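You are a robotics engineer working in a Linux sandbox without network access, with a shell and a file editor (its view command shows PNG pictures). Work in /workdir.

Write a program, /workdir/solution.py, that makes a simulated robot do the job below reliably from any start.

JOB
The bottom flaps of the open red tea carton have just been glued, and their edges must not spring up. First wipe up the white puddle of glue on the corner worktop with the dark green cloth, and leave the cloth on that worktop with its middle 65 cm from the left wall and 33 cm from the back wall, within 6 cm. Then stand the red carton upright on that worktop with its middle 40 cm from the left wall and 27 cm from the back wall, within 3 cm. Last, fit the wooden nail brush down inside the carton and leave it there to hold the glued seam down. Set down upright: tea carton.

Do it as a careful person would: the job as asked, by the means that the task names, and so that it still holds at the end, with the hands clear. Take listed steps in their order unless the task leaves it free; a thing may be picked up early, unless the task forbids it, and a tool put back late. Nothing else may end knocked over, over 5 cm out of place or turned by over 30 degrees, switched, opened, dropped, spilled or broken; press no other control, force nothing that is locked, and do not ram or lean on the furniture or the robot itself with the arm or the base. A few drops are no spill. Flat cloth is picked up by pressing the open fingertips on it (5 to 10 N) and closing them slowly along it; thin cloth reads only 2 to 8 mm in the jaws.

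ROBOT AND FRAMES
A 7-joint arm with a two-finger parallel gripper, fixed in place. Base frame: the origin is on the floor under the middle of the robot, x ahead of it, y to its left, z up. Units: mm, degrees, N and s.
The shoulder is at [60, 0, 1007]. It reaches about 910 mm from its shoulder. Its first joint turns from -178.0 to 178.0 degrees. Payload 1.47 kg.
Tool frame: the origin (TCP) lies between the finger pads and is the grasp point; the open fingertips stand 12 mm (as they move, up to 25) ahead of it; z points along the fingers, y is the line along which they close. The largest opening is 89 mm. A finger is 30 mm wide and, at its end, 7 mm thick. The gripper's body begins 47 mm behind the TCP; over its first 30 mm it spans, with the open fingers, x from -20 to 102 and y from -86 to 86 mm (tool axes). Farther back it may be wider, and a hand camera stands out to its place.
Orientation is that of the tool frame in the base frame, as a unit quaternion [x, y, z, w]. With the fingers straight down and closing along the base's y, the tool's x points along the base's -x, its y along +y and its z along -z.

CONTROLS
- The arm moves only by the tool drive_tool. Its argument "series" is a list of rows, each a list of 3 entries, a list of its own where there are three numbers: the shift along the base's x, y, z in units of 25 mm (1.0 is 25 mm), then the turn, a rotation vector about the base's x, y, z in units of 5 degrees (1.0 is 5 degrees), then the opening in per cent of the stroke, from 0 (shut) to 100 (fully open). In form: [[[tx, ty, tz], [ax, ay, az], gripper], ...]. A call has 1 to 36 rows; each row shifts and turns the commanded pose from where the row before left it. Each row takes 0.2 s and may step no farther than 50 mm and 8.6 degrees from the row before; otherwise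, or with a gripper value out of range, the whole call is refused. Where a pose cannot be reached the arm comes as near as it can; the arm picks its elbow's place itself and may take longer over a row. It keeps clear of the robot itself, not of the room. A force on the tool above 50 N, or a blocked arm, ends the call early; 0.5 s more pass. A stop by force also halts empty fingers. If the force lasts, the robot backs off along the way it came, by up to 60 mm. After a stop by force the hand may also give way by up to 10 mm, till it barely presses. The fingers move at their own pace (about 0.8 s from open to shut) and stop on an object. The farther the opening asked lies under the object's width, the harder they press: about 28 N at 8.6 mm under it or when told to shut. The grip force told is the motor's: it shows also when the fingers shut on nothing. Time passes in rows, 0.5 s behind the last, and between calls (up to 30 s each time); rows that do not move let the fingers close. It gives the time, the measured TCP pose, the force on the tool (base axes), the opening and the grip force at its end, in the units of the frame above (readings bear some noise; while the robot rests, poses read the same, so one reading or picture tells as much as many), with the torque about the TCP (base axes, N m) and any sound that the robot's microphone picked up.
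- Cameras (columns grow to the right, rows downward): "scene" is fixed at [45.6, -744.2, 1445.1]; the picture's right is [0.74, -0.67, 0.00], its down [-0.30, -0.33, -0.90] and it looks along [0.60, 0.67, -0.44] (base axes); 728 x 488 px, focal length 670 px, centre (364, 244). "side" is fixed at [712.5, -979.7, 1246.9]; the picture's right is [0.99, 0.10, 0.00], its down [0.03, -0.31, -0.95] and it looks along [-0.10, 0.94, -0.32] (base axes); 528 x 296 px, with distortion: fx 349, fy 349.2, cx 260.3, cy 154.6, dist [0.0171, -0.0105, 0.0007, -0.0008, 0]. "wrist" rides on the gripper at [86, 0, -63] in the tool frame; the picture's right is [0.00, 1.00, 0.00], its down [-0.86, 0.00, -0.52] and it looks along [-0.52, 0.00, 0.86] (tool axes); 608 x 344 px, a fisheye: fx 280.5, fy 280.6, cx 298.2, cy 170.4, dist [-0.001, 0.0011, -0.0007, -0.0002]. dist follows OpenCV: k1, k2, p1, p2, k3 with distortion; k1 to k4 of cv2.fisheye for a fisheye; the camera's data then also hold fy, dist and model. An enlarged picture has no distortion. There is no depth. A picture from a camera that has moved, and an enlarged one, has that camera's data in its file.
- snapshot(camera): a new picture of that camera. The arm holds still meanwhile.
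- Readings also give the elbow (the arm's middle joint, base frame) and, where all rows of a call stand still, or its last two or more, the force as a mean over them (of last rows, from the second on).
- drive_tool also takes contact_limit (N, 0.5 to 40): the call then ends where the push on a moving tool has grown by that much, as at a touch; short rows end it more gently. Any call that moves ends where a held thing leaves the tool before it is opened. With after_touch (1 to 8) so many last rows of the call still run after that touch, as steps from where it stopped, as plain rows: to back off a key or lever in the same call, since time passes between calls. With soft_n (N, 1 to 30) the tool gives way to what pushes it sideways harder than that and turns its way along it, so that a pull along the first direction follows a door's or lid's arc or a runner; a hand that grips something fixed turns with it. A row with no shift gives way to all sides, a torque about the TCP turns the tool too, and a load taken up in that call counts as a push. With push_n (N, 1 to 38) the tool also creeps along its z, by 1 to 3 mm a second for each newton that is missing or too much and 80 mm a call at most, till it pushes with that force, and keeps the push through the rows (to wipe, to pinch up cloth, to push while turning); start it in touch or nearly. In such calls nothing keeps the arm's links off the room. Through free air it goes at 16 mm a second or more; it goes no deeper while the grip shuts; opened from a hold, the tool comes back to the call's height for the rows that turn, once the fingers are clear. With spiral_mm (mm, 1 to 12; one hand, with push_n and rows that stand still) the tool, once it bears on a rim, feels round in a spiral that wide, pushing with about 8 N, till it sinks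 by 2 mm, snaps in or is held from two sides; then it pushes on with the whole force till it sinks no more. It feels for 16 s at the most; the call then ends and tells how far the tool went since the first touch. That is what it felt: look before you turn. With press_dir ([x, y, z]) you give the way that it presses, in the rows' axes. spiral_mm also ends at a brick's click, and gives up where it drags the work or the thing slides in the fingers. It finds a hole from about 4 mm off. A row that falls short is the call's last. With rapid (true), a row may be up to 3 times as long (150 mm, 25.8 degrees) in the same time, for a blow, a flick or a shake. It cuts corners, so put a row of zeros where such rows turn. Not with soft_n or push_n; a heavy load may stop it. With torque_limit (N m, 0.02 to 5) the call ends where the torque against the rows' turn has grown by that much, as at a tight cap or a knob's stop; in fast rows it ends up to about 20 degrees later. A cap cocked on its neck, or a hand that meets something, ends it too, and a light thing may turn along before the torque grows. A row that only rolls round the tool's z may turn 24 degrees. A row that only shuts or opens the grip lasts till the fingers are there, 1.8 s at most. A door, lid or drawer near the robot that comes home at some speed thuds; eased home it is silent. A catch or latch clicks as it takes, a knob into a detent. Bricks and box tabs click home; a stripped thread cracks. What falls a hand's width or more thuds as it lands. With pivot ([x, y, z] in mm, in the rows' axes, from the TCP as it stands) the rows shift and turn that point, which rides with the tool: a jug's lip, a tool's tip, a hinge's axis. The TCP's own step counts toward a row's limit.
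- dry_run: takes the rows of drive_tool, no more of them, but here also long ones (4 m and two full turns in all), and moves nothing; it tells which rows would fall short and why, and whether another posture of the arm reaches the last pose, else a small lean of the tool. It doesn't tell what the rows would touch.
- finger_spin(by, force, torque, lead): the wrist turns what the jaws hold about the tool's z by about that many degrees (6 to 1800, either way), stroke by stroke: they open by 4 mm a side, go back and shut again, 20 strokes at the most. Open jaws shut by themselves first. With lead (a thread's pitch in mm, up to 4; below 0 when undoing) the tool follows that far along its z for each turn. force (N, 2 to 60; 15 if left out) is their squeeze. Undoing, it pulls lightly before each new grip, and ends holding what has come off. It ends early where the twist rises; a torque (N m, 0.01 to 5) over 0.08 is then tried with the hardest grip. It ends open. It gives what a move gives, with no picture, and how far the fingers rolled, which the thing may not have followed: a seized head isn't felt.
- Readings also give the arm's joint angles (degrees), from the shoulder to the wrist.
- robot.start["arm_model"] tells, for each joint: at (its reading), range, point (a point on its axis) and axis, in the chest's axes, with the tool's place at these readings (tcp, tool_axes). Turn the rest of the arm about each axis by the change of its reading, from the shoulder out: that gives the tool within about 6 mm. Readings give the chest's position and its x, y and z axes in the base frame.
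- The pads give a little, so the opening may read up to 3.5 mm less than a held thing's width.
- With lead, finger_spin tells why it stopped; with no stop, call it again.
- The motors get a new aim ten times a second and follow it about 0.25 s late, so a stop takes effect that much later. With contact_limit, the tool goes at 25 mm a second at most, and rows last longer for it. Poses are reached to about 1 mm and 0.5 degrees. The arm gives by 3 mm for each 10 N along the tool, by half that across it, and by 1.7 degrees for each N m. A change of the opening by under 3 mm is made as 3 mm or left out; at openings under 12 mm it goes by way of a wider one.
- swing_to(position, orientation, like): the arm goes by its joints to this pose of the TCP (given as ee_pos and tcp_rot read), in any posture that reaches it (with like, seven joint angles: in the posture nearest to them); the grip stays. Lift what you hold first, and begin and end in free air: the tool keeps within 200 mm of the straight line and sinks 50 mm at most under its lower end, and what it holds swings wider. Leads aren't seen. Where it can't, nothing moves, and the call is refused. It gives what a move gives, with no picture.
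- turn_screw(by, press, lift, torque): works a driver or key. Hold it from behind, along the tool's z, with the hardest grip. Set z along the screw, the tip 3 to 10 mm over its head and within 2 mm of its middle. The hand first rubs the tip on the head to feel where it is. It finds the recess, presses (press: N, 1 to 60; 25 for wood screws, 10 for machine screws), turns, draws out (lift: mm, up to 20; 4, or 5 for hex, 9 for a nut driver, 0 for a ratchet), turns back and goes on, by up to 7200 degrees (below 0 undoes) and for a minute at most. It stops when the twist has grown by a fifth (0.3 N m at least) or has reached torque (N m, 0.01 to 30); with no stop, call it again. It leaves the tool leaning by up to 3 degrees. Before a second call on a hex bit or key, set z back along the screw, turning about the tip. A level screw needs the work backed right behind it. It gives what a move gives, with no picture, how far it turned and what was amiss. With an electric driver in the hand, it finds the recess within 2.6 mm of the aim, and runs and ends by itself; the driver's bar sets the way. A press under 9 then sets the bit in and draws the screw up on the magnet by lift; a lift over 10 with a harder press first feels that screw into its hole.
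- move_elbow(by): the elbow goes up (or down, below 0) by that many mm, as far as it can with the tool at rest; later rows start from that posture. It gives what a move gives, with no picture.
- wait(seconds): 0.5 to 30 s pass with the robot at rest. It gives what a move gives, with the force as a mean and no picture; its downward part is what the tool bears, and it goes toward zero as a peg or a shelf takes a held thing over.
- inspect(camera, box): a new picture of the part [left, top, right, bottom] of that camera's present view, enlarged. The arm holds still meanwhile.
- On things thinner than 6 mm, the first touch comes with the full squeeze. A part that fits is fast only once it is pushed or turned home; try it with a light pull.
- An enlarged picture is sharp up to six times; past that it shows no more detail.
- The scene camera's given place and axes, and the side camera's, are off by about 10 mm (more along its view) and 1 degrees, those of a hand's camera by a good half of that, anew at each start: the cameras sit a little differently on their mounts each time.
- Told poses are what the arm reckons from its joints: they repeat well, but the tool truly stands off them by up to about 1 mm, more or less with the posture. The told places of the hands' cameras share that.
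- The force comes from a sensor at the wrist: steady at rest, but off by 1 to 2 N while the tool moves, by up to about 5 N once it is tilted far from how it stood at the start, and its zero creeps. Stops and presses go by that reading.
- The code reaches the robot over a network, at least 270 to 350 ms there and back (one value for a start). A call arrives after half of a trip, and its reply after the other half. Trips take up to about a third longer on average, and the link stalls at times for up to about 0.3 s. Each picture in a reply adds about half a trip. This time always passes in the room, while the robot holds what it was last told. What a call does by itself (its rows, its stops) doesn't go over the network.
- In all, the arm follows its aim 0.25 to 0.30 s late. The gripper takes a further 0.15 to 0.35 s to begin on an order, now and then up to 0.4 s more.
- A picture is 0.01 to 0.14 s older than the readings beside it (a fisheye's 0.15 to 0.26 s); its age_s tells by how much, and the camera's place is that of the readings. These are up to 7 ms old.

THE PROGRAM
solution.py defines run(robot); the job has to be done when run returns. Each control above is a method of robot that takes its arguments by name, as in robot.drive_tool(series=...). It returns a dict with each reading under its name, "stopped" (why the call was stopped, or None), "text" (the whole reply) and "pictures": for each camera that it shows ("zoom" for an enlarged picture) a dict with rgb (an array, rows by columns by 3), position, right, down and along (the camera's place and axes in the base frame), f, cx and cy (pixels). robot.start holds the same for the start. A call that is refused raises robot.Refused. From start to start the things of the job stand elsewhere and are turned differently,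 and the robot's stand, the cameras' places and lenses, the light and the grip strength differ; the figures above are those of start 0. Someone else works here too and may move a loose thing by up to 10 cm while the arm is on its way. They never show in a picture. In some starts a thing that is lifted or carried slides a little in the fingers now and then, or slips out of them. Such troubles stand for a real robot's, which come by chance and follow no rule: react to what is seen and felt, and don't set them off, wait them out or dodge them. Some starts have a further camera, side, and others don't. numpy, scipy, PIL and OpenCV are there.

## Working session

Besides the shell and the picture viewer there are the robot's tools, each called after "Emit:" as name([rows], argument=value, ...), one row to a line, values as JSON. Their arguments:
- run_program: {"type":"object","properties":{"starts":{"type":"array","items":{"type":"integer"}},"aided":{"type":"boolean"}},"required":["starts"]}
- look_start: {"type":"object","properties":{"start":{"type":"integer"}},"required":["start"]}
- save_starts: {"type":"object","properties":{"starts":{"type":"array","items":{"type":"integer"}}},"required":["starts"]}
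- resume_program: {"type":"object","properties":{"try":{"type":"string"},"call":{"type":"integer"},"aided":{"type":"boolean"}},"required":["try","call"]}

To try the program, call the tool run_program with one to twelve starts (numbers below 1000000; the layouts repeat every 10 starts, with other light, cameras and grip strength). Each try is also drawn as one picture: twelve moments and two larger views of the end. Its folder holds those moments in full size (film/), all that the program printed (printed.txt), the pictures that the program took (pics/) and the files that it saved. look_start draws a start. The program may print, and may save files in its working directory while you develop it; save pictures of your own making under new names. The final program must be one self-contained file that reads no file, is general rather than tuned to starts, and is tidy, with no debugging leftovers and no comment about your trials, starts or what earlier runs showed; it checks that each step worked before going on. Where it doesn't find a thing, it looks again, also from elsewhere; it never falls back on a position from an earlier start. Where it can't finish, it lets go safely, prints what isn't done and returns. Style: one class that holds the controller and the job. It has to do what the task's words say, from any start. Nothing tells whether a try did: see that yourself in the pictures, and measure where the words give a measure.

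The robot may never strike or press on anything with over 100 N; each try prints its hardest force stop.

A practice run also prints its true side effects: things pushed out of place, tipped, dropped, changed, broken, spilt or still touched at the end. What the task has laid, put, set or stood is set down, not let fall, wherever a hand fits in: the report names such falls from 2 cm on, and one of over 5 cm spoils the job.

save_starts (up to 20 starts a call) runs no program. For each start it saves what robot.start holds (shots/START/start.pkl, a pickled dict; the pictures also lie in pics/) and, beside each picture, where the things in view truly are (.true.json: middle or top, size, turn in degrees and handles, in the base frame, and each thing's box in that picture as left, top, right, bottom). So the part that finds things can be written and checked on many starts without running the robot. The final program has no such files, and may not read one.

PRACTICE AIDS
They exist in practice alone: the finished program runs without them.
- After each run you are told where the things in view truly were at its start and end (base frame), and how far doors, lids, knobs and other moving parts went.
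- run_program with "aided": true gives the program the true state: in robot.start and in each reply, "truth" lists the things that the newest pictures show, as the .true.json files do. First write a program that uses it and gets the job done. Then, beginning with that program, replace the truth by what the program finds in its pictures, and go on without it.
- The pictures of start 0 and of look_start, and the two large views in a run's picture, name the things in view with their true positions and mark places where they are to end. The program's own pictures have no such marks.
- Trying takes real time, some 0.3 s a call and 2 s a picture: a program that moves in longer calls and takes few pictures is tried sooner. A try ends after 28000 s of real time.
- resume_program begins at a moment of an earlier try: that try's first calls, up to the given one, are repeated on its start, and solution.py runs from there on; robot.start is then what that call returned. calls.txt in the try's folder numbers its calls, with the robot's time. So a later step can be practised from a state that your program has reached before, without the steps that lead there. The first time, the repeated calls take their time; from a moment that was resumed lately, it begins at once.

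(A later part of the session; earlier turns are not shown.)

```bash
cd /workdir && cut -c1-210 runs/013_start0/trace.txt | sed -n '17,400p' | grep -v '^>' | grep -v 'locate:.* None'
```

```text
< locate:brush (0.75, [105.3, -327.8, 17.0], arr(3, 3)) yaw -66.3 up 1.0 cpu 0.2
< locate:brush (0.80, [103.4, -326.2, 17.0], arr(3, 3)) yaw -67.8 up 1.0 cpu 0.5
< locate:brush (0.85, [105.2, -326.9, 17.0], arr(3, 3)) yaw 113.6 up 1.0 cpu 0.1
< locate:brush (0.83, [101.6, -326.6, 17.0], arr(3, 3)) yaw -68.8 up 1.0 cpu 0.1
  #11 drive24  t30 p[475, -337, 101] yaw215 tilt[10, 0] J[13, 4, -22, 118, 4, 48, -138] F[-0.2, -0.1, -0.2] w88.8 
  #12 look 4 survey
  #13 drive11  t34 p[478, -361, 95] yaw165 tilt[15, 0] J[12, -4, -22, 129, 2, 40, -87] F[-0.1, 0.0, -0.3] w88.8 
  #14 look 5 survey
  #15 drive15  t38 p[457, -393, 81] yaw90 tilt[25, 0] J[4, -13, -12, 147, 3, 21, -12] F[-0.3, -0.3, -0.6] w88.8 
  #16 look 6 survey
  #17 drive15  t43 p[437, -362, 95] yaw15 tilt[15, 0] J[-4, -4, -1, 130, 2, 39, 68] F[-0.3, 0.0, -0.2] w88.8 
  #18 look 7 survey
  #19 drive11  t47 p[439, -336, 100] yaw-35 tilt[10, 0] J[-5, 3, -1, 119, 1, 48, 119] F[0.0, 0.0, -0.3] w88.8 
  #20 look 8 survey
< locate:carton (0.61, [209.2, -167.5, 39.0], arr(3, 3)) yaw -2.3 up 1.0 cpu 0.0
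< locate:carton (0.84, [219.0, -170.9, 39.0], arr(3, 3)) yaw -180.0 up 1.0 cpu 0.0
< locate:carton (0.00, [-293061041039995.8, 175156727892123.4, 39.0], arr(3, 3)) yaw 149.1 up 1.0 cpu 0.3
< locate:carton (0.87, [217.5, -170.1, 39.0], arr(3, 3)) yaw 1.0 up 1.0 cpu 0.0
< locate:carton (0.86, [218.9, -170.3, 39.0], arr(3, 3)) yaw 180.0 up 1.0 cpu 0.0
< locate:brush (0.75, [102.3, -325.7, 17.0], arr(3, 3)) yaw -66.0 up 1.0 cpu 0.1
< locate:brush (0.96, [103.6, -324.2, 17.0], arr(3, 3)) yaw 112.2 up 1.0 cpu 0.3
< locate:brush (0.85, [104.2, -325.4, 17.0], arr(3, 3)) yaw 113.6 up 1.0 cpu 0.1
< locate:brush (0.84, [100.8, -324.7, 17.0], arr(3, 3)) yaw -69.0 up 1.0 cpu 0.1
< survey arr(345, 3) origin [906.0, 393.5, 850.6] yaw -89.91 cam [-2.4, -3.0, 5.7, -0.3, -0.3, -0.1] cpu 53.6
  #21 drive4  t50 p[438, -334, 100] yaw-35 tilt[10, 0] J[-5, 3, -1, 119, 1, 48, 119] F[-0.1, 0.0, -0.2] w88.8 
  #22 drive23  t56 p[282, -435, 144] yaw90 tilt[30, 0] J[14, -28, 4, 150, -14, 30, 28] F[-0.6, -0.5, -0.3] w88.8 
  #23 look 9 find:cloth
< find:cloth ([279.2, -355.3, 18.0], arr(3, 3)) yaw 14.1 TRUE ([279.9, -354.5, 12.4], 89.91) cpu 8.5
< choose:cloth {grip:([279.2, -355.3, 28.0], arr(3, 3)), over:([457.1, -330.5, 75.0], arr(3, 3))}  cpu 0.1
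  #24 drive4  t58 p[282, -435, 144] yaw90 tilt[30, 0] J[14, -28, 4, 150, -14, 30, 28] F[-0.5, -0.4, -0.2] w66.8 
  #25 drive8  t61 p[279, -355, 90] yaw90 tilt[0, 0] J[16, 8, -3, 112, 1, 60, 12] F[-0.4, 0.3, -0.3] w66.8 
  #26 look 10 has_moved:cloth
< has_moved:cloth False  cpu 1.6
  #27 drive2  t63 p[279, -356, 68] yaw90 tilt[0, 0] J[16, 9, -3, 114, 1, 57, 13] F[0.0, -0.2, -0.5] w66.8 
  #28 drive19 {'contact_limit': 5} t66 p[279, -355, 34] yaw90 tilt[0, 0] J[16, 12, -3, 116, 1, 52, 12] F[-0.9, -0.4, 2.5] w67.2 stopped in row 15: the force on the tool changed by as much as was asked; the comm
  #29 drive26 {'push_n': 7} t75 p[279, -354, 38] yaw90 tilt[0, 0] J[16, 12, -3, 116, 1, 52, 12] F[0.6, 0.3, 6.9] w17.2 
  #30 drive9  t78 p[279, -356, 77] yaw90 tilt[0, 0] J[16, 9, -2, 113, 0, 58, 13] F[-0.1, 0.2, -0.5] w16.8 
< lift:cloth True  cpu 18.6
< take_cloth True  cpu 89.3
  #31 drive13  t82 p[456, -331, 75] yaw90 tilt[0, 0] J[3, 12, -10, 109, 2, 59, -9] F[0.0, 0.3, -0.2] w16.8 
< carry:cloth True  cpu 24.9
  #32 drive20 {'contact_limit': 4} t86 p[456, -330, 41] yaw90 tilt[0, 0] J[2, 14, -10, 112, 3, 54, -10] F[-0.2, 0.0, 2.5] w16.8 stopped in row 15: the force on the tool changed by as much as was asked; the comm
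  #33 drive36 {'push_n': 6} t94 p[438, -295, 39] yaw90 tilt[0, 0] J[3, 20, -9, 104, 4, 55, -7] F[-0.1, -2.7, 4.9] w16.8 
  #34 drive36 {'push_n': 6} t102 p[497, -300, 39] yaw90 tilt[1, 0] J[-2, 21, -10, 104, 5, 55, -14] F[2.2, 0.0, 4.3] w16.8 
  #35 drive36 {'push_n': 6} t110 p[446, -296, 38] yaw90 tilt[0, 0] J[1, 20, -7, 104, 4, 55, -8] F[0.3, 2.9, 5.1] w16.8 
  #36 drive8 {'push_n': 6} t112 p[458, -330, 38] yaw90 tilt[1, 0] J[0, 14, -8, 113, 2, 53, -9] F[1.7, -2.9, 5.9] w16.8 
  #37 drive7  t115 p[456, -331, 77] yaw90 tilt[-1, 0] J[0, 12, -8, 109, 2, 60, -9] F[0.0, -0.2, -0.4] w16.8 
< wipe True  cpu 218.6
  #38 drive14  t119 p[650, -331, 75] yaw90 tilt[-1, 0] J[-15, 24, -14, 94, 6, 64, -30] F[0.1, -0.2, -0.5] w16.8 
< carry:cloth True  cpu 21.0
  #39 drive12 {'contact_limit': 3} t122 p[650, -330, 44] yaw90 tilt[-1, 0] J[-15, 25, -13, 96, 6, 60, -31] F[0.2, -0.3, 1.6] w16.8 stopped in row 11: the force on the tool changed by as much as was asked; the c
  #40 drive13  t126 p[650, -330, 44] yaw90 tilt[-1, 0] J[-15, 25, -13, 96, 6, 60, -31] F[0.0, 0.1, -0.2] w72.0 
  #41 drive10  t129 p[650, -330, 109] yaw90 tilt[-1, 0] J[-15, 22, -14, 90, 5, 69, -30] F[0.1, -0.3, -0.2] w72.0 
< put_down:cloth None  cpu 40.4
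  #42 drive4  t131 p[650, -330, 109] yaw90 tilt[-1, 0] J[-15, 22, -14, 90, 5, 69, -30] F[0.2, -0.2, -0.2] w88.8 
  #43 drive8  t134 p[650, -406, 147] yaw90 tilt[30, 0] J[-18, -9, -16, 130, 25, 35, -52] F[-0.4, -0.5, -0.5] w88.8 
  #44 look 11 find:cloth
< find:cloth ([653.2, -327.8, 18.0], arr(3, 3)) yaw 14.4 TRUE ([654.9, -329.1, 20.4], 89.91) cpu 5.3
  #45 drive10  t137 p[454, -391, 117] yaw90 tilt[25, 0] J[-14, -17, 5, 143, 11, 29, -17] F[-0.6, -0.1, -0.5] w88.8 
  #46 look 12 glue_left
  #47 drive13  t141 p[464, -386, 118] yaw160 tilt[25, 0] J[-2, -15, -7, 142, 4, 29, -83] F[-0.5, -0.3, -0.5] w88.8 
  #48 look 13 glue_left
< glue_left None  cpu 6.7
  #49 drive4  t143 p[464, -386, 118] yaw160 tilt[25, 0] J[-2, -15, -7, 142, 4, 29, -83] F[-0.3, -0.4, -0.5] w88.8 
  #50 drive16  t148 p[219, -292, 136] yaw91 tilt[52, 1] J[-78, -21, 92, 136, -20, -8, 43] F[-0.6, -0.6, -0.2] w88.8 
  #51 look 14 find:carton
< locate:carton (0.88, [219.3, -170.2, 39.0], arr(3, 3)) yaw 0.4 up 1.0 cpu 0.1
< find:carton ([219.3, -170.2, 39.0], arr(3, 3)) yaw 0.4 TRUE ([217.2, -171.4, 38.4], -0.09) cpu 4.4
< choose:carton {grip:([283.3, -171.8, 74.1], arr(3, 3)), over:([464.0, -272.0, 92.1], arr(3, 3))}  cpu 0.2
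  #52 drive4  t151 p[219, -292, 136] yaw91 tilt[52, 1] J[-78, -21, 92, 136, -20, -8, 43] F[-0.6, -0.7, -0.2] w28.5 
  #53 drive11  t154 p[391, -400, 195] yaw90 tilt[38, 0] J[-2, -30, 2, 149, 2, 24, -2] F[-0.6, -0.5, -0.2] w28.5 
< go_home None  cpu 1.9
  #54 drive12  t157 p[277, -193, 121] yaw92 tilt[24, -7] J[-1, 24, 17, 94, -28, 44, 28] F[-0.6, 0.0, 0.0] w28.5 
  #55 look 15 has_moved:carton
< has_moved:carton False  cpu 1.2
  #56 drive19 {'contact_limit': 3} t162 p[281, -171, 74] yaw92 tilt[24, -7] J[0, 30, 15, 91, -30, 40, 30] F[-0.3, -0.2, -0.3] w28.5 
  #57 drive11  t175 p[282, -171, 74] yaw92 tilt[24, -7] J[0, 30, 15, 91, -30, 40, 30] F[-0.2, -0.2, -0.3] w4.5 
  #58 drive4  t177 p[282, -171, 93] yaw92 tilt[24, -8] J[0, 29, 15, 90, -29, 43, 28] F[-0.4, -0.3, -2.0] w4.5 
< lift:carton True  cpu 1.9
  #59 drive15  t181 p[465, -272, 92] yaw92 tilt[24, -8] J[-20, 8, 14, 121, -14, 27, 3] F[-0.4, -0.1, -1.6] w4.5 
< carry:carton True  cpu 3.8
  #60 drive14 {'contact_limit': 3} t184 p[465, -271, 80] yaw92 tilt[24, -7] J[-20, 9, 14, 122, -16, 25, 4] F[-0.4, -0.4, -0.1] w2.0 stopped in row 7: the held thing left the tool; the commanded pose is now the 
  #61 drive7  t187 p[465, -271, 79] yaw92 tilt[24, -7] J[-20, 9, 14, 122, -16, 25, 4] F[-0.5, -0.5, -0.2] w24.0 
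  #62 drive10  t190 p[457, -298, 138] yaw92 tilt[24, -7] J[-20, -1, 15, 123, -9, 33, -1] F[-0.5, -0.2, -0.4] w24.0 
< put_down:carton None  cpu 5.2
  #63 drive4  t192 p[457, -298, 138] yaw92 tilt[24, -7] J[-20, -1, 15, 123, -9, 33, -1] F[-0.4, -0.3, -0.3] w88.8 
  #64 drive10  t195 p[433, -387, 135] yaw105 tilt[50, 13] J[19, -23, -20, 150, 80, 6, -95] F[-0.3, -1.2, 0.0] w88.8 
  #65 look 16 find:carton
< locate:carton (0.90, [403.0, -274.5, 39.0], arr(3, 3)) yaw 1.6 up 1.0 cpu 0.1
< find:carton ([403.0, -274.5, 39.0], arr(3, 3)) yaw 1.6 TRUE ([402.0, -274.7, 38.4], 0.91) cpu 3.5
< stand_carton None  cpu 39.8
  #66 drive4  t197 p[433, -387, 135] yaw105 tilt[50, 13] J[19, -23, -20, 150, 80, 6, -95] F[-0.2, -1.3, -0.1] w88.8 
  #67 drive4  t199 p[437, -392, 136] yaw107 tilt[50, 15] J[18, -24, -21, 151, 78, 9, -96] F[-0.4, -0.8, -0.1] w88.8 
  #68 look 17 find:carton
< locate:carton (0.90, [403.8, -274.6, 39.0], arr(3, 3)) yaw 1.5 up 1.0 cpu 0.1
< find:carton ([403.8, -274.6, 39.0], arr(3, 3)) yaw 1.5 TRUE ([402.0, -274.7, 38.4], 0.91) cpu 3.0
< stand_carton None  cpu 3.0
  #69 drive4  t201 p[437, -392, 135] yaw107 tilt[50, 15] J[18, -24, -21, 151, 78, 9, -96] F[-0.4, -0.7, -0.1] w88.8 
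  #70 drive13  t205 p[142, -389, 142] yaw120 tilt[26, 15] J[-9, -10, 37, 134, 16, 26, -13] F[-0.2, -0.5, -0.1] w88.8 
  #71 look 18 find:brush
< locate:brush (0.92, [98.6, -323.9, 17.0], arr(3, 3)) yaw 111.1 up 1.0 cpu 0.1
< find:brush ([98.6, -323.9, 17.0], arr(3, 3)) yaw 111.1 TRUE ([96.9, -323.2, 16.4], 110.91) cpu 3.7
< choose:brush {grip:([87.2, -294.4, 43.8], arr(3, 3)), way:-1, over:([408.8, -274.4, 181.7], arr(3, 3))}  cpu 0.3
  #72 drive4  t208 p[142, -389, 142] yaw120 tilt[26, 15] J[-9, -10, 37, 134, 16, 26, -13] F[-0.1, -0.6, -0.3] w58.0 
  #73 drive8  t211 p[89, -300, 88] yaw111 tilt[7, 3] J[0, 30, 38, 89, -23, 60, 22] F[-0.2, 0.0, -0.3] w58.0 
  #74 look 19 has_moved:brush
< locate:brush (0.92, [98.4, -322.9, 17.0], arr(3, 3)) yaw -68.4 up 1.0 cpu 0.2
< has_moved:brush False  cpu 1.2
  #75 drive17 {'contact_limit': 3} t216 p[88, -294, 44] yaw111 tilt[7, 3] J[1, 34, 36, 91, -25, 54, 23] F[0.2, -0.3, 0.0] w58.0 
  #76 drive11  t219 p[88, -294, 44] yaw111 tilt[8, 3] J[1, 34, 36, 91, -26, 54, 23] F[0.1, 0.0, 0.1] w36.5 
  #77 drive5  t221 p[88, -294, 66] yaw111 tilt[8, 3] J[1, 32, 36, 90, -24, 57, 22] F[0.0, -0.1, -0.8] w36.5 
< lift:brush True  cpu 2.3
< take_brush True  cpu 11.1
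  #78 drive36  t229 p[267, -274, 181] yaw182 tilt[-2, 55] J[-60, 56, 83, 92, -2, 65, -81] F[1.1, -0.4, -0.4] w36.5 
  #79 drive10  t232 p[409, -274, 180] yaw182 tilt[-2, 55] J[-66, 60, 81, 79, -4, 82, -87] F[0.9, -0.7, -0.4] w36.0 
< carry:brush True  cpu 10.3
  #80 look 20 fit_brush
< brush_in_hand ([-35.1, -0.0, 22.1], arr(3, 3)) ([-11.1, 12.1, 5.1], 3410.49, 3217.31, 11519.66, 7200.02) cpu 0.0
  #81 drive27 {'contact_limit': 3} t239 p[419, -275, 105] yaw181 tilt[-1, 55] J[-67, 64, 76, 84, -7, 76, -92] F[1.2, -0.9, -0.4] w36.0 
  #82 look 21 fit_brush
  #83 drive6  t242 p[419, -275, 105] yaw181 tilt[-1, 55] J[-67, 64, 76, 84, -7, 76, -92] F[1.1, -0.9, 0.2] w45.5 
  #84 drive10  t245 p[472, -274, 143] yaw181 tilt[-1, 55] J[-66, 64, 76, 72, -6, 87, -93] F[1.0, -0.6, -0.1] w45.5 
  #85 drive4  t247 p[472, -274, 143] yaw181 tilt[-1, 55] J[-66, 64, 76, 72, -6, 87, -93] F[1.1, -0.6, -0.1] w88.8 
  #86 drive25  t253 p[392, -401, 194] yaw90 tilt[38, 0] J[-152, 34, 153, 148, -32, 28, 23] F[-0.5, -0.7, -0.2] w88.8 
  #87 swing0  t259 p[392, -400, 195] yaw90 tilt[38, 0] J[0, -31, 0, 149, 0, 24, 0] F[-0.6, -0.9, -0.1] w88.8 
< go_home None  cpu 7.4
  #88 drive8  t261 p[438, -392, 135] yaw106 tilt[50, 15] J[40, -34, -50, 159, 12, -3, -44] F[-0.6, -1.1, -0.2] w88.8 
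  #89 look 22 find:carton
< locate:carton (0.90, [403.7, -274.3, 39.0], arr(3, 3)) yaw 1.6 up 1.0 cpu 0.1
< find:carton ([403.7, -274.3, 39.0], arr(3, 3)) yaw 1.6 TRUE ([402.0, -274.7, 38.4], 0.91) cpu 13.1
< fit_brush None  cpu 53.8
  #90 drive8  t264 p[392, -400, 195] yaw90 tilt[38, 0] J[-2, -31, 2, 149, 2, 24, -1] F[-0.4, -0.6, -0.1] w88.8 
< go_home None  cpu 2.2
```

View /workdir/runs/013_start0/film.png

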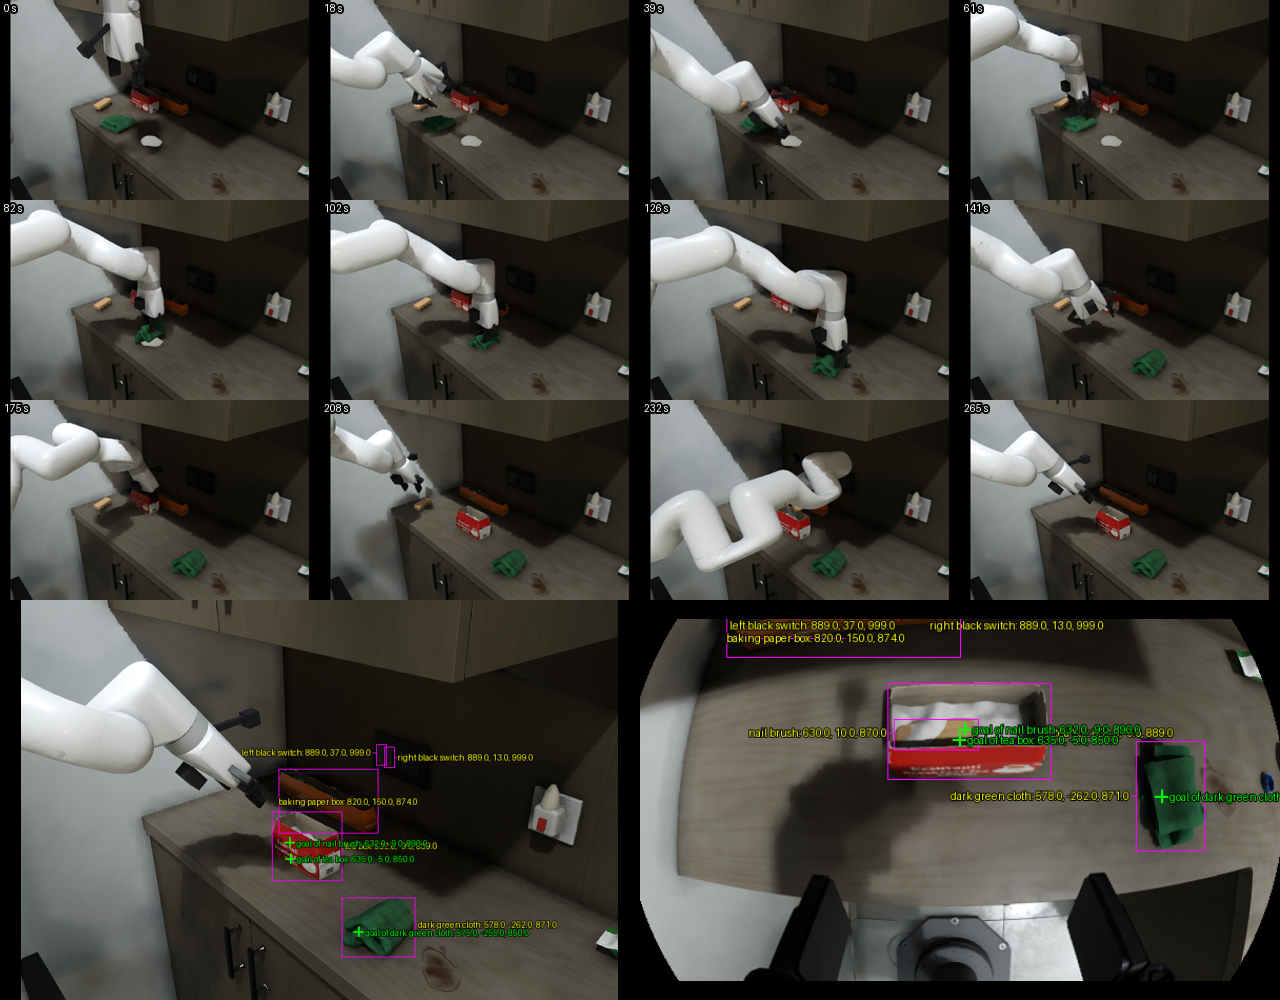

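```bash
cd /workdir; wc -l src/*; cat src/00_head.py src/10_geom.py src/20_move.py src/25_plan.py
```

```text
   62 src/00_head.py
  129 src/10_geom.py
   40 src/20_move.py
   84 src/25_plan.py
   65 src/30_cam.py
   64 src/40_room.py
   70 src/45_room2.py
   68 src/47_room3.py
  180 src/50_things.py
  122 src/60_grip.py
  104 src/70_cloth.py
   34 src/80_carton.py
   80 src/85_brush.py
   12 src/90_job.py
 1114 total
"""Wipe up the glue, put the cloth aside, stand the tea carton in its place and fit the nail brush into it.

Everything is reckoned in a room frame that the hand camera measures anew at each start: the origin is the
worktop's corner between the left and the back wall, x runs along the back wall, y points into it, z is up.
Lengths are in mm, angles in degrees. A pose is a pair (position, rotation matrix).
"""
import itertools

import cv2
import numpy as np
from scipy import ndimage
from scipy.optimize import least_squares, minimize
from scipy.spatial.transform import Rotation

UP = np.array([0.0, 0.0, 1.0])

CLOTH_GOAL, CLOTH_SLACK = np.array([650.0, -330.0, 0.0]), 35.0
CARTON_GOAL, CARTON_SLACK = np.array([400.0, -270.0, 0.0]), 14.0

SIZES = {"carton": np.array([140.0, 66.0, 78.0]), "brush": np.array([95.0, 36.0, 34.0])}
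# Level rectangles (half length, half width, height over the middle) of the carton's walls and the brush's back.
RINGS = {"carton": np.array([(69, 30, -39), (69, 32, 3), (63.5, 27.3, 41)]),
         "brush": np.array([(42, 13, 0), (46, 17, 0), (47, 18, 12), (43, 15, 17), (0.1, 0.1, 17)])}
WALL_SLOPE = 8.0        # by which the carton's end walls lean in
BRUSH_TILT = 47.0       # at which the brush goes into the carton
GRIP_WIDTHS = {"cloth": (1.5, 45), "carton": (1.2, 12), "brush": (27, 41)}
STROKE = 89.0
TIGHTEST_ELBOW = 167.0

USUAL_HEIGHT = 850.0    # of a worktop; only the first guess for measuring it
WORKTOP_DEPTH = 440.0
WALL_PANEL = 10.0       # thickness of the panel on the back wall

# What the arm has to keep off, as boxes (lowest corner, highest corner).
FURNITURE = {
    "left wall": ((-500, -1500, -900), (0, 500, 1500)),
    "back wall": ((-500, 0, -900), (1500, 500, 1500)),
    "worktop": ((0, -440, -900), (1500, 0, 0)),
    "wall cabinet": ((0, -425, 460), (840, 0, 1500)),
    "cabinet handles": ((350, -462, 530), (490, -425, 800)),
    "things along the back wall": ((0, -86, 0), (1500, 0, 50)),
    "things on the next worktop": ((850, -1500, -900), (1500, 0, 350)),
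}
AMPLE, TIGHT = 20.0, 4.0    # clearance that is sought, and the least that is accepted


class GlueJob:
    """The robot's controller and the job that it does."""

    def __init__(self, robot):
        self.robot = robot
        self.state = robot.start
        self.arm = {key: np.array(value, float) for key, value in robot.start["arm_model"].items()}
        self.axes, self.origin = np.eye(3), np.array([0.0, 0.0, USUAL_HEIGHT])
        self.camera_error = np.zeros(6)
        self.opening = robot.start["grip_width"]
        self.furniture = {}
        self.things = {}
        self.skins = {}
        self.held = None
        self.worktop_tint = None

    # ------------------------------------------------------------------ geometry

    @staticmethod
    def turn(vector):
        """Rotation matrix of a rotation vector in degrees."""
        return cv2.Rodrigues(np.radians(np.asarray(vector, float)))[0]

    @staticmethod
    def turn_between(before, after):
        """Rotation vector in degrees that leads from one orientation to another."""
        return Rotation.from_matrix(after @ before.T).as_rotvec(degrees=True)

    @staticmethod
    def heading(azimuth):
        return np.array([np.cos(np.radians(azimuth)), np.sin(np.radians(azimuth)), 0.0])

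    @staticmethod
    def azimuth(vector):
        return np.degrees(np.arctan2(vector[1], vector[0]))

    def hand(self, yaw, lean=0.0, towards=-90.0):
        """Orientation with the fingers down and the camera at azimuth yaw, the wrist then leant over."""
        upright = np.column_stack([self.heading(yaw), self.heading(yaw - 90), -UP])
        return self.turn(lean * self.heading(towards + 90)) @ upright

    def yaw_and_tilt(self, rotation):
        """Splits an orientation so that the yaw never wraps except where the camera faces the robot."""
        axis = np.cross(-UP, rotation[:, 2])
        tilt = axis / (np.linalg.norm(axis) + 1e-9) * np.degrees(np.arccos(np.clip(-rotation[2, 2], -1, 1)))
        return (self.azimuth(self.turn(-tilt) @ rotation[:, 0]) + 90) % 360 - 90, tilt

    def to_room(self, point):
        return (np.asarray(point, float) - self.origin) @ self.axes

    def shift_frame(self, origin, yaw=0.0):
        """Moves the room frame to a point of itself and turns it there."""
        self.origin = self.origin + self.axes @ origin
        self.axes = self.axes @ self.turn(yaw * UP)

    @property
    def pose(self):
        return self.to_room(self.state["ee_pos"]), self.axes.T @ Rotation.from_quat(self.state["tcp_rot"]).as_matrix()

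    @property
    def joints(self):
        return np.array(self.state["joint angles"], float)

    @property
    def shoulder(self):
        return self.chain(self.joints)[0][1]

    # ------------------------------------------------------------------ the arm's model

    def chain(self, joints):
        """Points and axes of the joints, and the tool's pose."""
        rotation = self.axes.T @ np.array(self.state["chest axes"]).T
        shift = self.to_room(self.state["chest position"])
        points, axes = [], []
        for angle, point, axis in zip(joints - self.arm["at"], self.arm["point"], self.arm["axis"]):
            points.append(rotation @ point + shift)
            axes.append(rotation @ axis)
            rotation = rotation @ self.turn(axis * angle)
            shift = points[-1] - rotation @ point
        return np.array(points), np.array(axes), (rotation @ self.arm["tcp"] + shift, rotation @ self.arm["tool_axes"].T)

    def track(self, joints, pose, rounds=2, free=np.ones(7)):
        """Joint angles that the least joint motion leads to at a pose, or None where it is out of reach."""
        for _ in range(rounds):
            points, axes, (position, rotation) = self.chain(joints)
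            error = np.r_[pose[0] - position, 300 * cv2.Rodrigues(pose[1] @ rotation.T)[0].ravel()]
            jacobian = np.hstack([np.cross(axes, position - points), 300 * axes]).T * free
            step = np.degrees(jacobian.T @ np.linalg.solve(jacobian @ jacobian.T + np.eye(6), error))
            joints = joints + np.clip(step, -25, 25)
        inside = np.all((joints > self.arm["range"][:, 0] + 4) & (joints < self.arm["range"][:, 1] - 4))
        return joints if inside and joints[3] < TIGHTEST_ELBOW and np.linalg.norm(error) < 12 else None

    def posture(self, pose):
        """Joint angles for a pose with the elbow straight up, or None."""
        reach = self.azimuth(self.axes @ (pose[0] - 200 * pose[1][:, 2] - self.shoulder))
        roll = reach - self.azimuth(self.axes[:, 0]) - self.yaw_and_tilt(pose[1])[0]
        seed = np.array([reach, 0, 0, 100, 0, 75, (roll + 180) % 360 - 180])
        return self.track(seed, pose, rounds=9, free=np.array([1, 1, 0, 1, 1, 1, 1]))

    @staticmethod
    def tip_length(opening):
        """How far the fingertips stand ahead of the TCP."""
        return np.sqrt(55 ** 2 - (opening / 2 - 9) ** 2) - 29.3

    def hand_balls(self, opening):
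        """Balls (x, y, z, radius) that cover the hand, in the tool's frame; the first eight are the pads."""
        tip, half = self.tip_length(opening), opening / 2
        balls = [(x, side * (half + 4), tip - back, 6) for x in (-9, 9) for side in (-1, 1) for back in (6, 22)]
        for side in (-1, 1):
            balls += [(0, side * (half + 12), tip - 45, 15), (0, side * (half + 26), tip - 62, 16),
                      (0, side * 25, -77, 30), (0, side * 18, -110, 38)]
        return np.array(balls + [(-44, 0, -98, 26), (88, 0, -66, 22), (60, 0, -100, 14)], float)

    def body_balls(self, joints, opening, held):
        """Centres and radii of balls that cover the hand, the arm and what is held."""
        points, axes, (position, rotation) = self.chain(joints)
        local = self.hand_balls(opening) if held is None else np.vstack([self.hand_balls(opening), held])
        forearm = np.array([(back, 0, 50) for back in range(150, 345, 24)] + [
            (135, 10, 46), (120, 20, 42), (105, 30, 40), (90, 40, 38), (60, 52, 36), (30, 58, 36), (0, 58, 38)])
        top = points[6] - 97 * axes[6]
        centres = np.vstack([position + local[:, :3] @ rotation.T,
                             points[4] - np.outer(forearm[:, 0], axes[4]) - np.outer(forearm[:, 1], axes[5]),
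                             np.linspace(points[4], top, 3), np.linspace(top, points[6], 4), points[3]])
        return centres, np.r_[local[:, 3], forearm[:, 2], [44] * 7, 62]

    def clearance(self, joints, opening, held=None, ignore=()):
        """Least distance of the robot and its load from the furniture and the loose things."""
        centres, radii = self.body_balls(joints, opening, held)
        least = np.inf
        for name, (middle, rotation, size) in {**self.furniture, **self.things}.items():
            if name not in ignore:
                outside = np.abs((centres - middle) @ rotation) - size / 2
                gaps = np.linalg.norm(np.maximum(outside, 0), axis=1) + np.minimum(outside.max(axis=1), 0) - radii
                least = min(least, gaps[8 if name == "worktop" else 0:].min())
        return least

    def between(self, start, goal, stride=30.0, swivel=7.5):
        """Evenly spaced poses after start, up to goal."""
        (yaw0, tilt0), (yaw1, tilt1) = self.yaw_and_tilt(start[1]), self.yaw_and_tilt(goal[1])
        count = int(np.ceil(max(np.linalg.norm(goal[0] - start[0]) / stride, 1e-3,
                                (abs(yaw1 - yaw0) + np.linalg.norm(tilt1 - tilt0)) / swivel)))
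        return [(start[0] + k * (goal[0] - start[0]),
                 self.turn(tilt0 + k * (tilt1 - tilt0)) @ self.hand(yaw0 + k * (yaw1 - yaw0)))
                for k in np.arange(1, count + 1) / count]

    # ------------------------------------------------------------------ moving

    def drive(self, rows, **options):
        """Sends rows (shift, turn, opening) given in the room frame; tells why the arm stopped, or None."""
        series = [[(self.axes @ shift / 25).tolist(), (self.axes @ turn / 5).tolist(), float(100 * opening / STROKE)]
                  for shift, turn, opening in rows]
        self.opening = rows[-1][2]
        for first in range(0, len(series), 36):
            self.state = self.robot.drive_tool(series=series[first:first + 36], **options)
            if self.state["stopped"]:
                break
        return self.state["stopped"]

    def still(self, openings):
        return [(np.zeros(3), np.zeros(3), opening) for opening in openings]

    def follow(self, poses, stride=30.0, swivel=7.5, **options):
        """Leads the tool along straight lines through some poses; tells whether it got to the last one."""
        path = [self.pose]
        for pose in poses:
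            path += self.between(path[-1], pose, stride, swivel)
        rows = [(b[0] - a[0], self.turn_between(a[1], b[1]), self.opening) for a, b in zip(path, path[1:])]
        stopped = self.drive(rows + self.still([self.opening]), **options)
        return not stopped and self.is_at(poses[-1])

    def is_at(self, pose):
        position, rotation = self.pose
        return np.linalg.norm(position - pose[0]) < 6 and np.linalg.norm(self.turn_between(rotation, pose[1])) < 3

    def set_opening(self, opening, rows=4):
        self.drive(self.still(list(np.linspace(self.opening, opening, rows + 1)[1:]) + [opening] * 3))

    def swing(self, pose):
        """Goes to a pose by the joints, which also brings the elbow back up."""
        joints = self.posture(pose)
        self.state = self.robot.swing_to(
            position=(self.origin + self.axes @ pose[0]).tolist(),
            orientation=Rotation.from_matrix(self.axes @ pose[1]).as_quat().tolist(),
            like=joints.tolist())

    # ------------------------------------------------------------------ planning

    def rehearse(self, joints, poses, opening, held=None, ignore=()):
        """Least clearance along straight lines through some poses, and the joint angles at their end."""
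        least, pose = np.inf, self.chain(joints)[2]
        for goal in poses:
            for step in self.between(pose, goal, stride=20):
                joints = self.track(joints, step)
                if joints is None:
                    return -np.inf, None
                least = min(least, self.clearance(joints, opening, held, ignore))
            pose = goal
        return least, joints

    def routes(self, start, goal, heights):
        """Ways from one pose to another, the lowest and plainest first."""
        for height in heights:
            a, b = (np.r_[pose[0][:2], max(pose[0][2], height)] for pose in (start, goal))
            yield [(a, start[1]), (b, goal[1]), goal]
            for corner in (np.array([b[0], a[1], max(a[2], b[2])]), np.array([a[0], b[1], max(a[2], b[2])])):
                for rotation in (start[1], goal[1]):
                    yield [(a, start[1]), (corner, rotation), (b, goal[1]), goal]

    def best_route(self, joints, goal, opening, held=None, ignore=(), heights=(0, 120, 160)):
        """Clearance, final joint angles and poses of the first way that is as free as its ends allow."""
        ends = [joints, self.posture(goal)]
        best = (-np.inf, None, None)
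        if ends[1] is not None:
            enough = min(AMPLE, *(self.clearance(end, opening, held, ignore) - 3 for end in ends))
            for poses in self.routes(self.chain(joints)[2], goal, heights):
                least, end = self.rehearse(joints, poses, opening, held, ignore)
                if least > best[0] + 2:
                    best = (least, end, poses)
                if best[0] >= enough:
                    break
        return best

    @property
    def hub(self):
        """A pose in free air before the robot, where the arm may swing by its joints."""
        shoulder = self.shoulder
        return np.array([shoulder[0], max(shoulder[1] + 340, -400), 195]), self.hand(90, 38)

    def go(self, goal, then=((), ())):
        """Takes the empty hand to a pose, by way of the hub if that leaves more room; tells whether it got there.

        then: poses that are to follow, and the things that they may touch.
        """
        def weigh(joints):
            least, end, poses = self.best_route(joints, goal, self.opening)
            if end is None:
                return -np.inf, -np.inf, None
            after = self.rehearse(end, then[0], self.opening, None, then[1])[0]
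            return min(least, after, AMPLE) - max(abs(end[2]) - 50, 0) / 4, least, poses

        merit, least, poses = weigh(self.joints)
        if merit < AMPLE and weigh(self.posture(self.hub))[0] > merit + 3:
            self.go_home()
            merit, least, poses = weigh(self.joints)
        return least >= min(TIGHT, self.clearance(self.joints, self.opening) - 2) and self.follow(poses)

    def go_home(self):
        least, _, poses = self.best_route(self.joints, self.hub, self.opening)
        if poses is None or least < -10 or not self.follow(poses, **({} if least >= TIGHT else {"contact_limit": 8})):
            raise RuntimeError("the arm finds no free way back")
        if abs(self.joints[2]) > 10:
            self.swing(self.hub)

    def viewing_pose(self, target, yaw, lean, distance, towards=None):
        """A pose from which the hand camera sees a point a little above the middle of its picture."""
        rotation = self.hand(yaw, lean, yaw + 180 if towards is None else towards)
        sight = rotation @ np.array([-0.37, 0, 0.93])
        return target - distance * sight - rotation @ np.array([86, 0, -63]), rotation

    def look_at(self, target, choices):
        """Takes a picture of a point from the first free one of some (yaw, lean, distance), or gives None."""
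        for wanted in (AMPLE, TIGHT):
            for choice in choices:
                pose = self.viewing_pose(target, *choice)
                joints = self.posture(pose)
                if joints is not None and self.clearance(joints, self.opening) >= wanted and self.go(pose):
                    return self.look()
        return None
```

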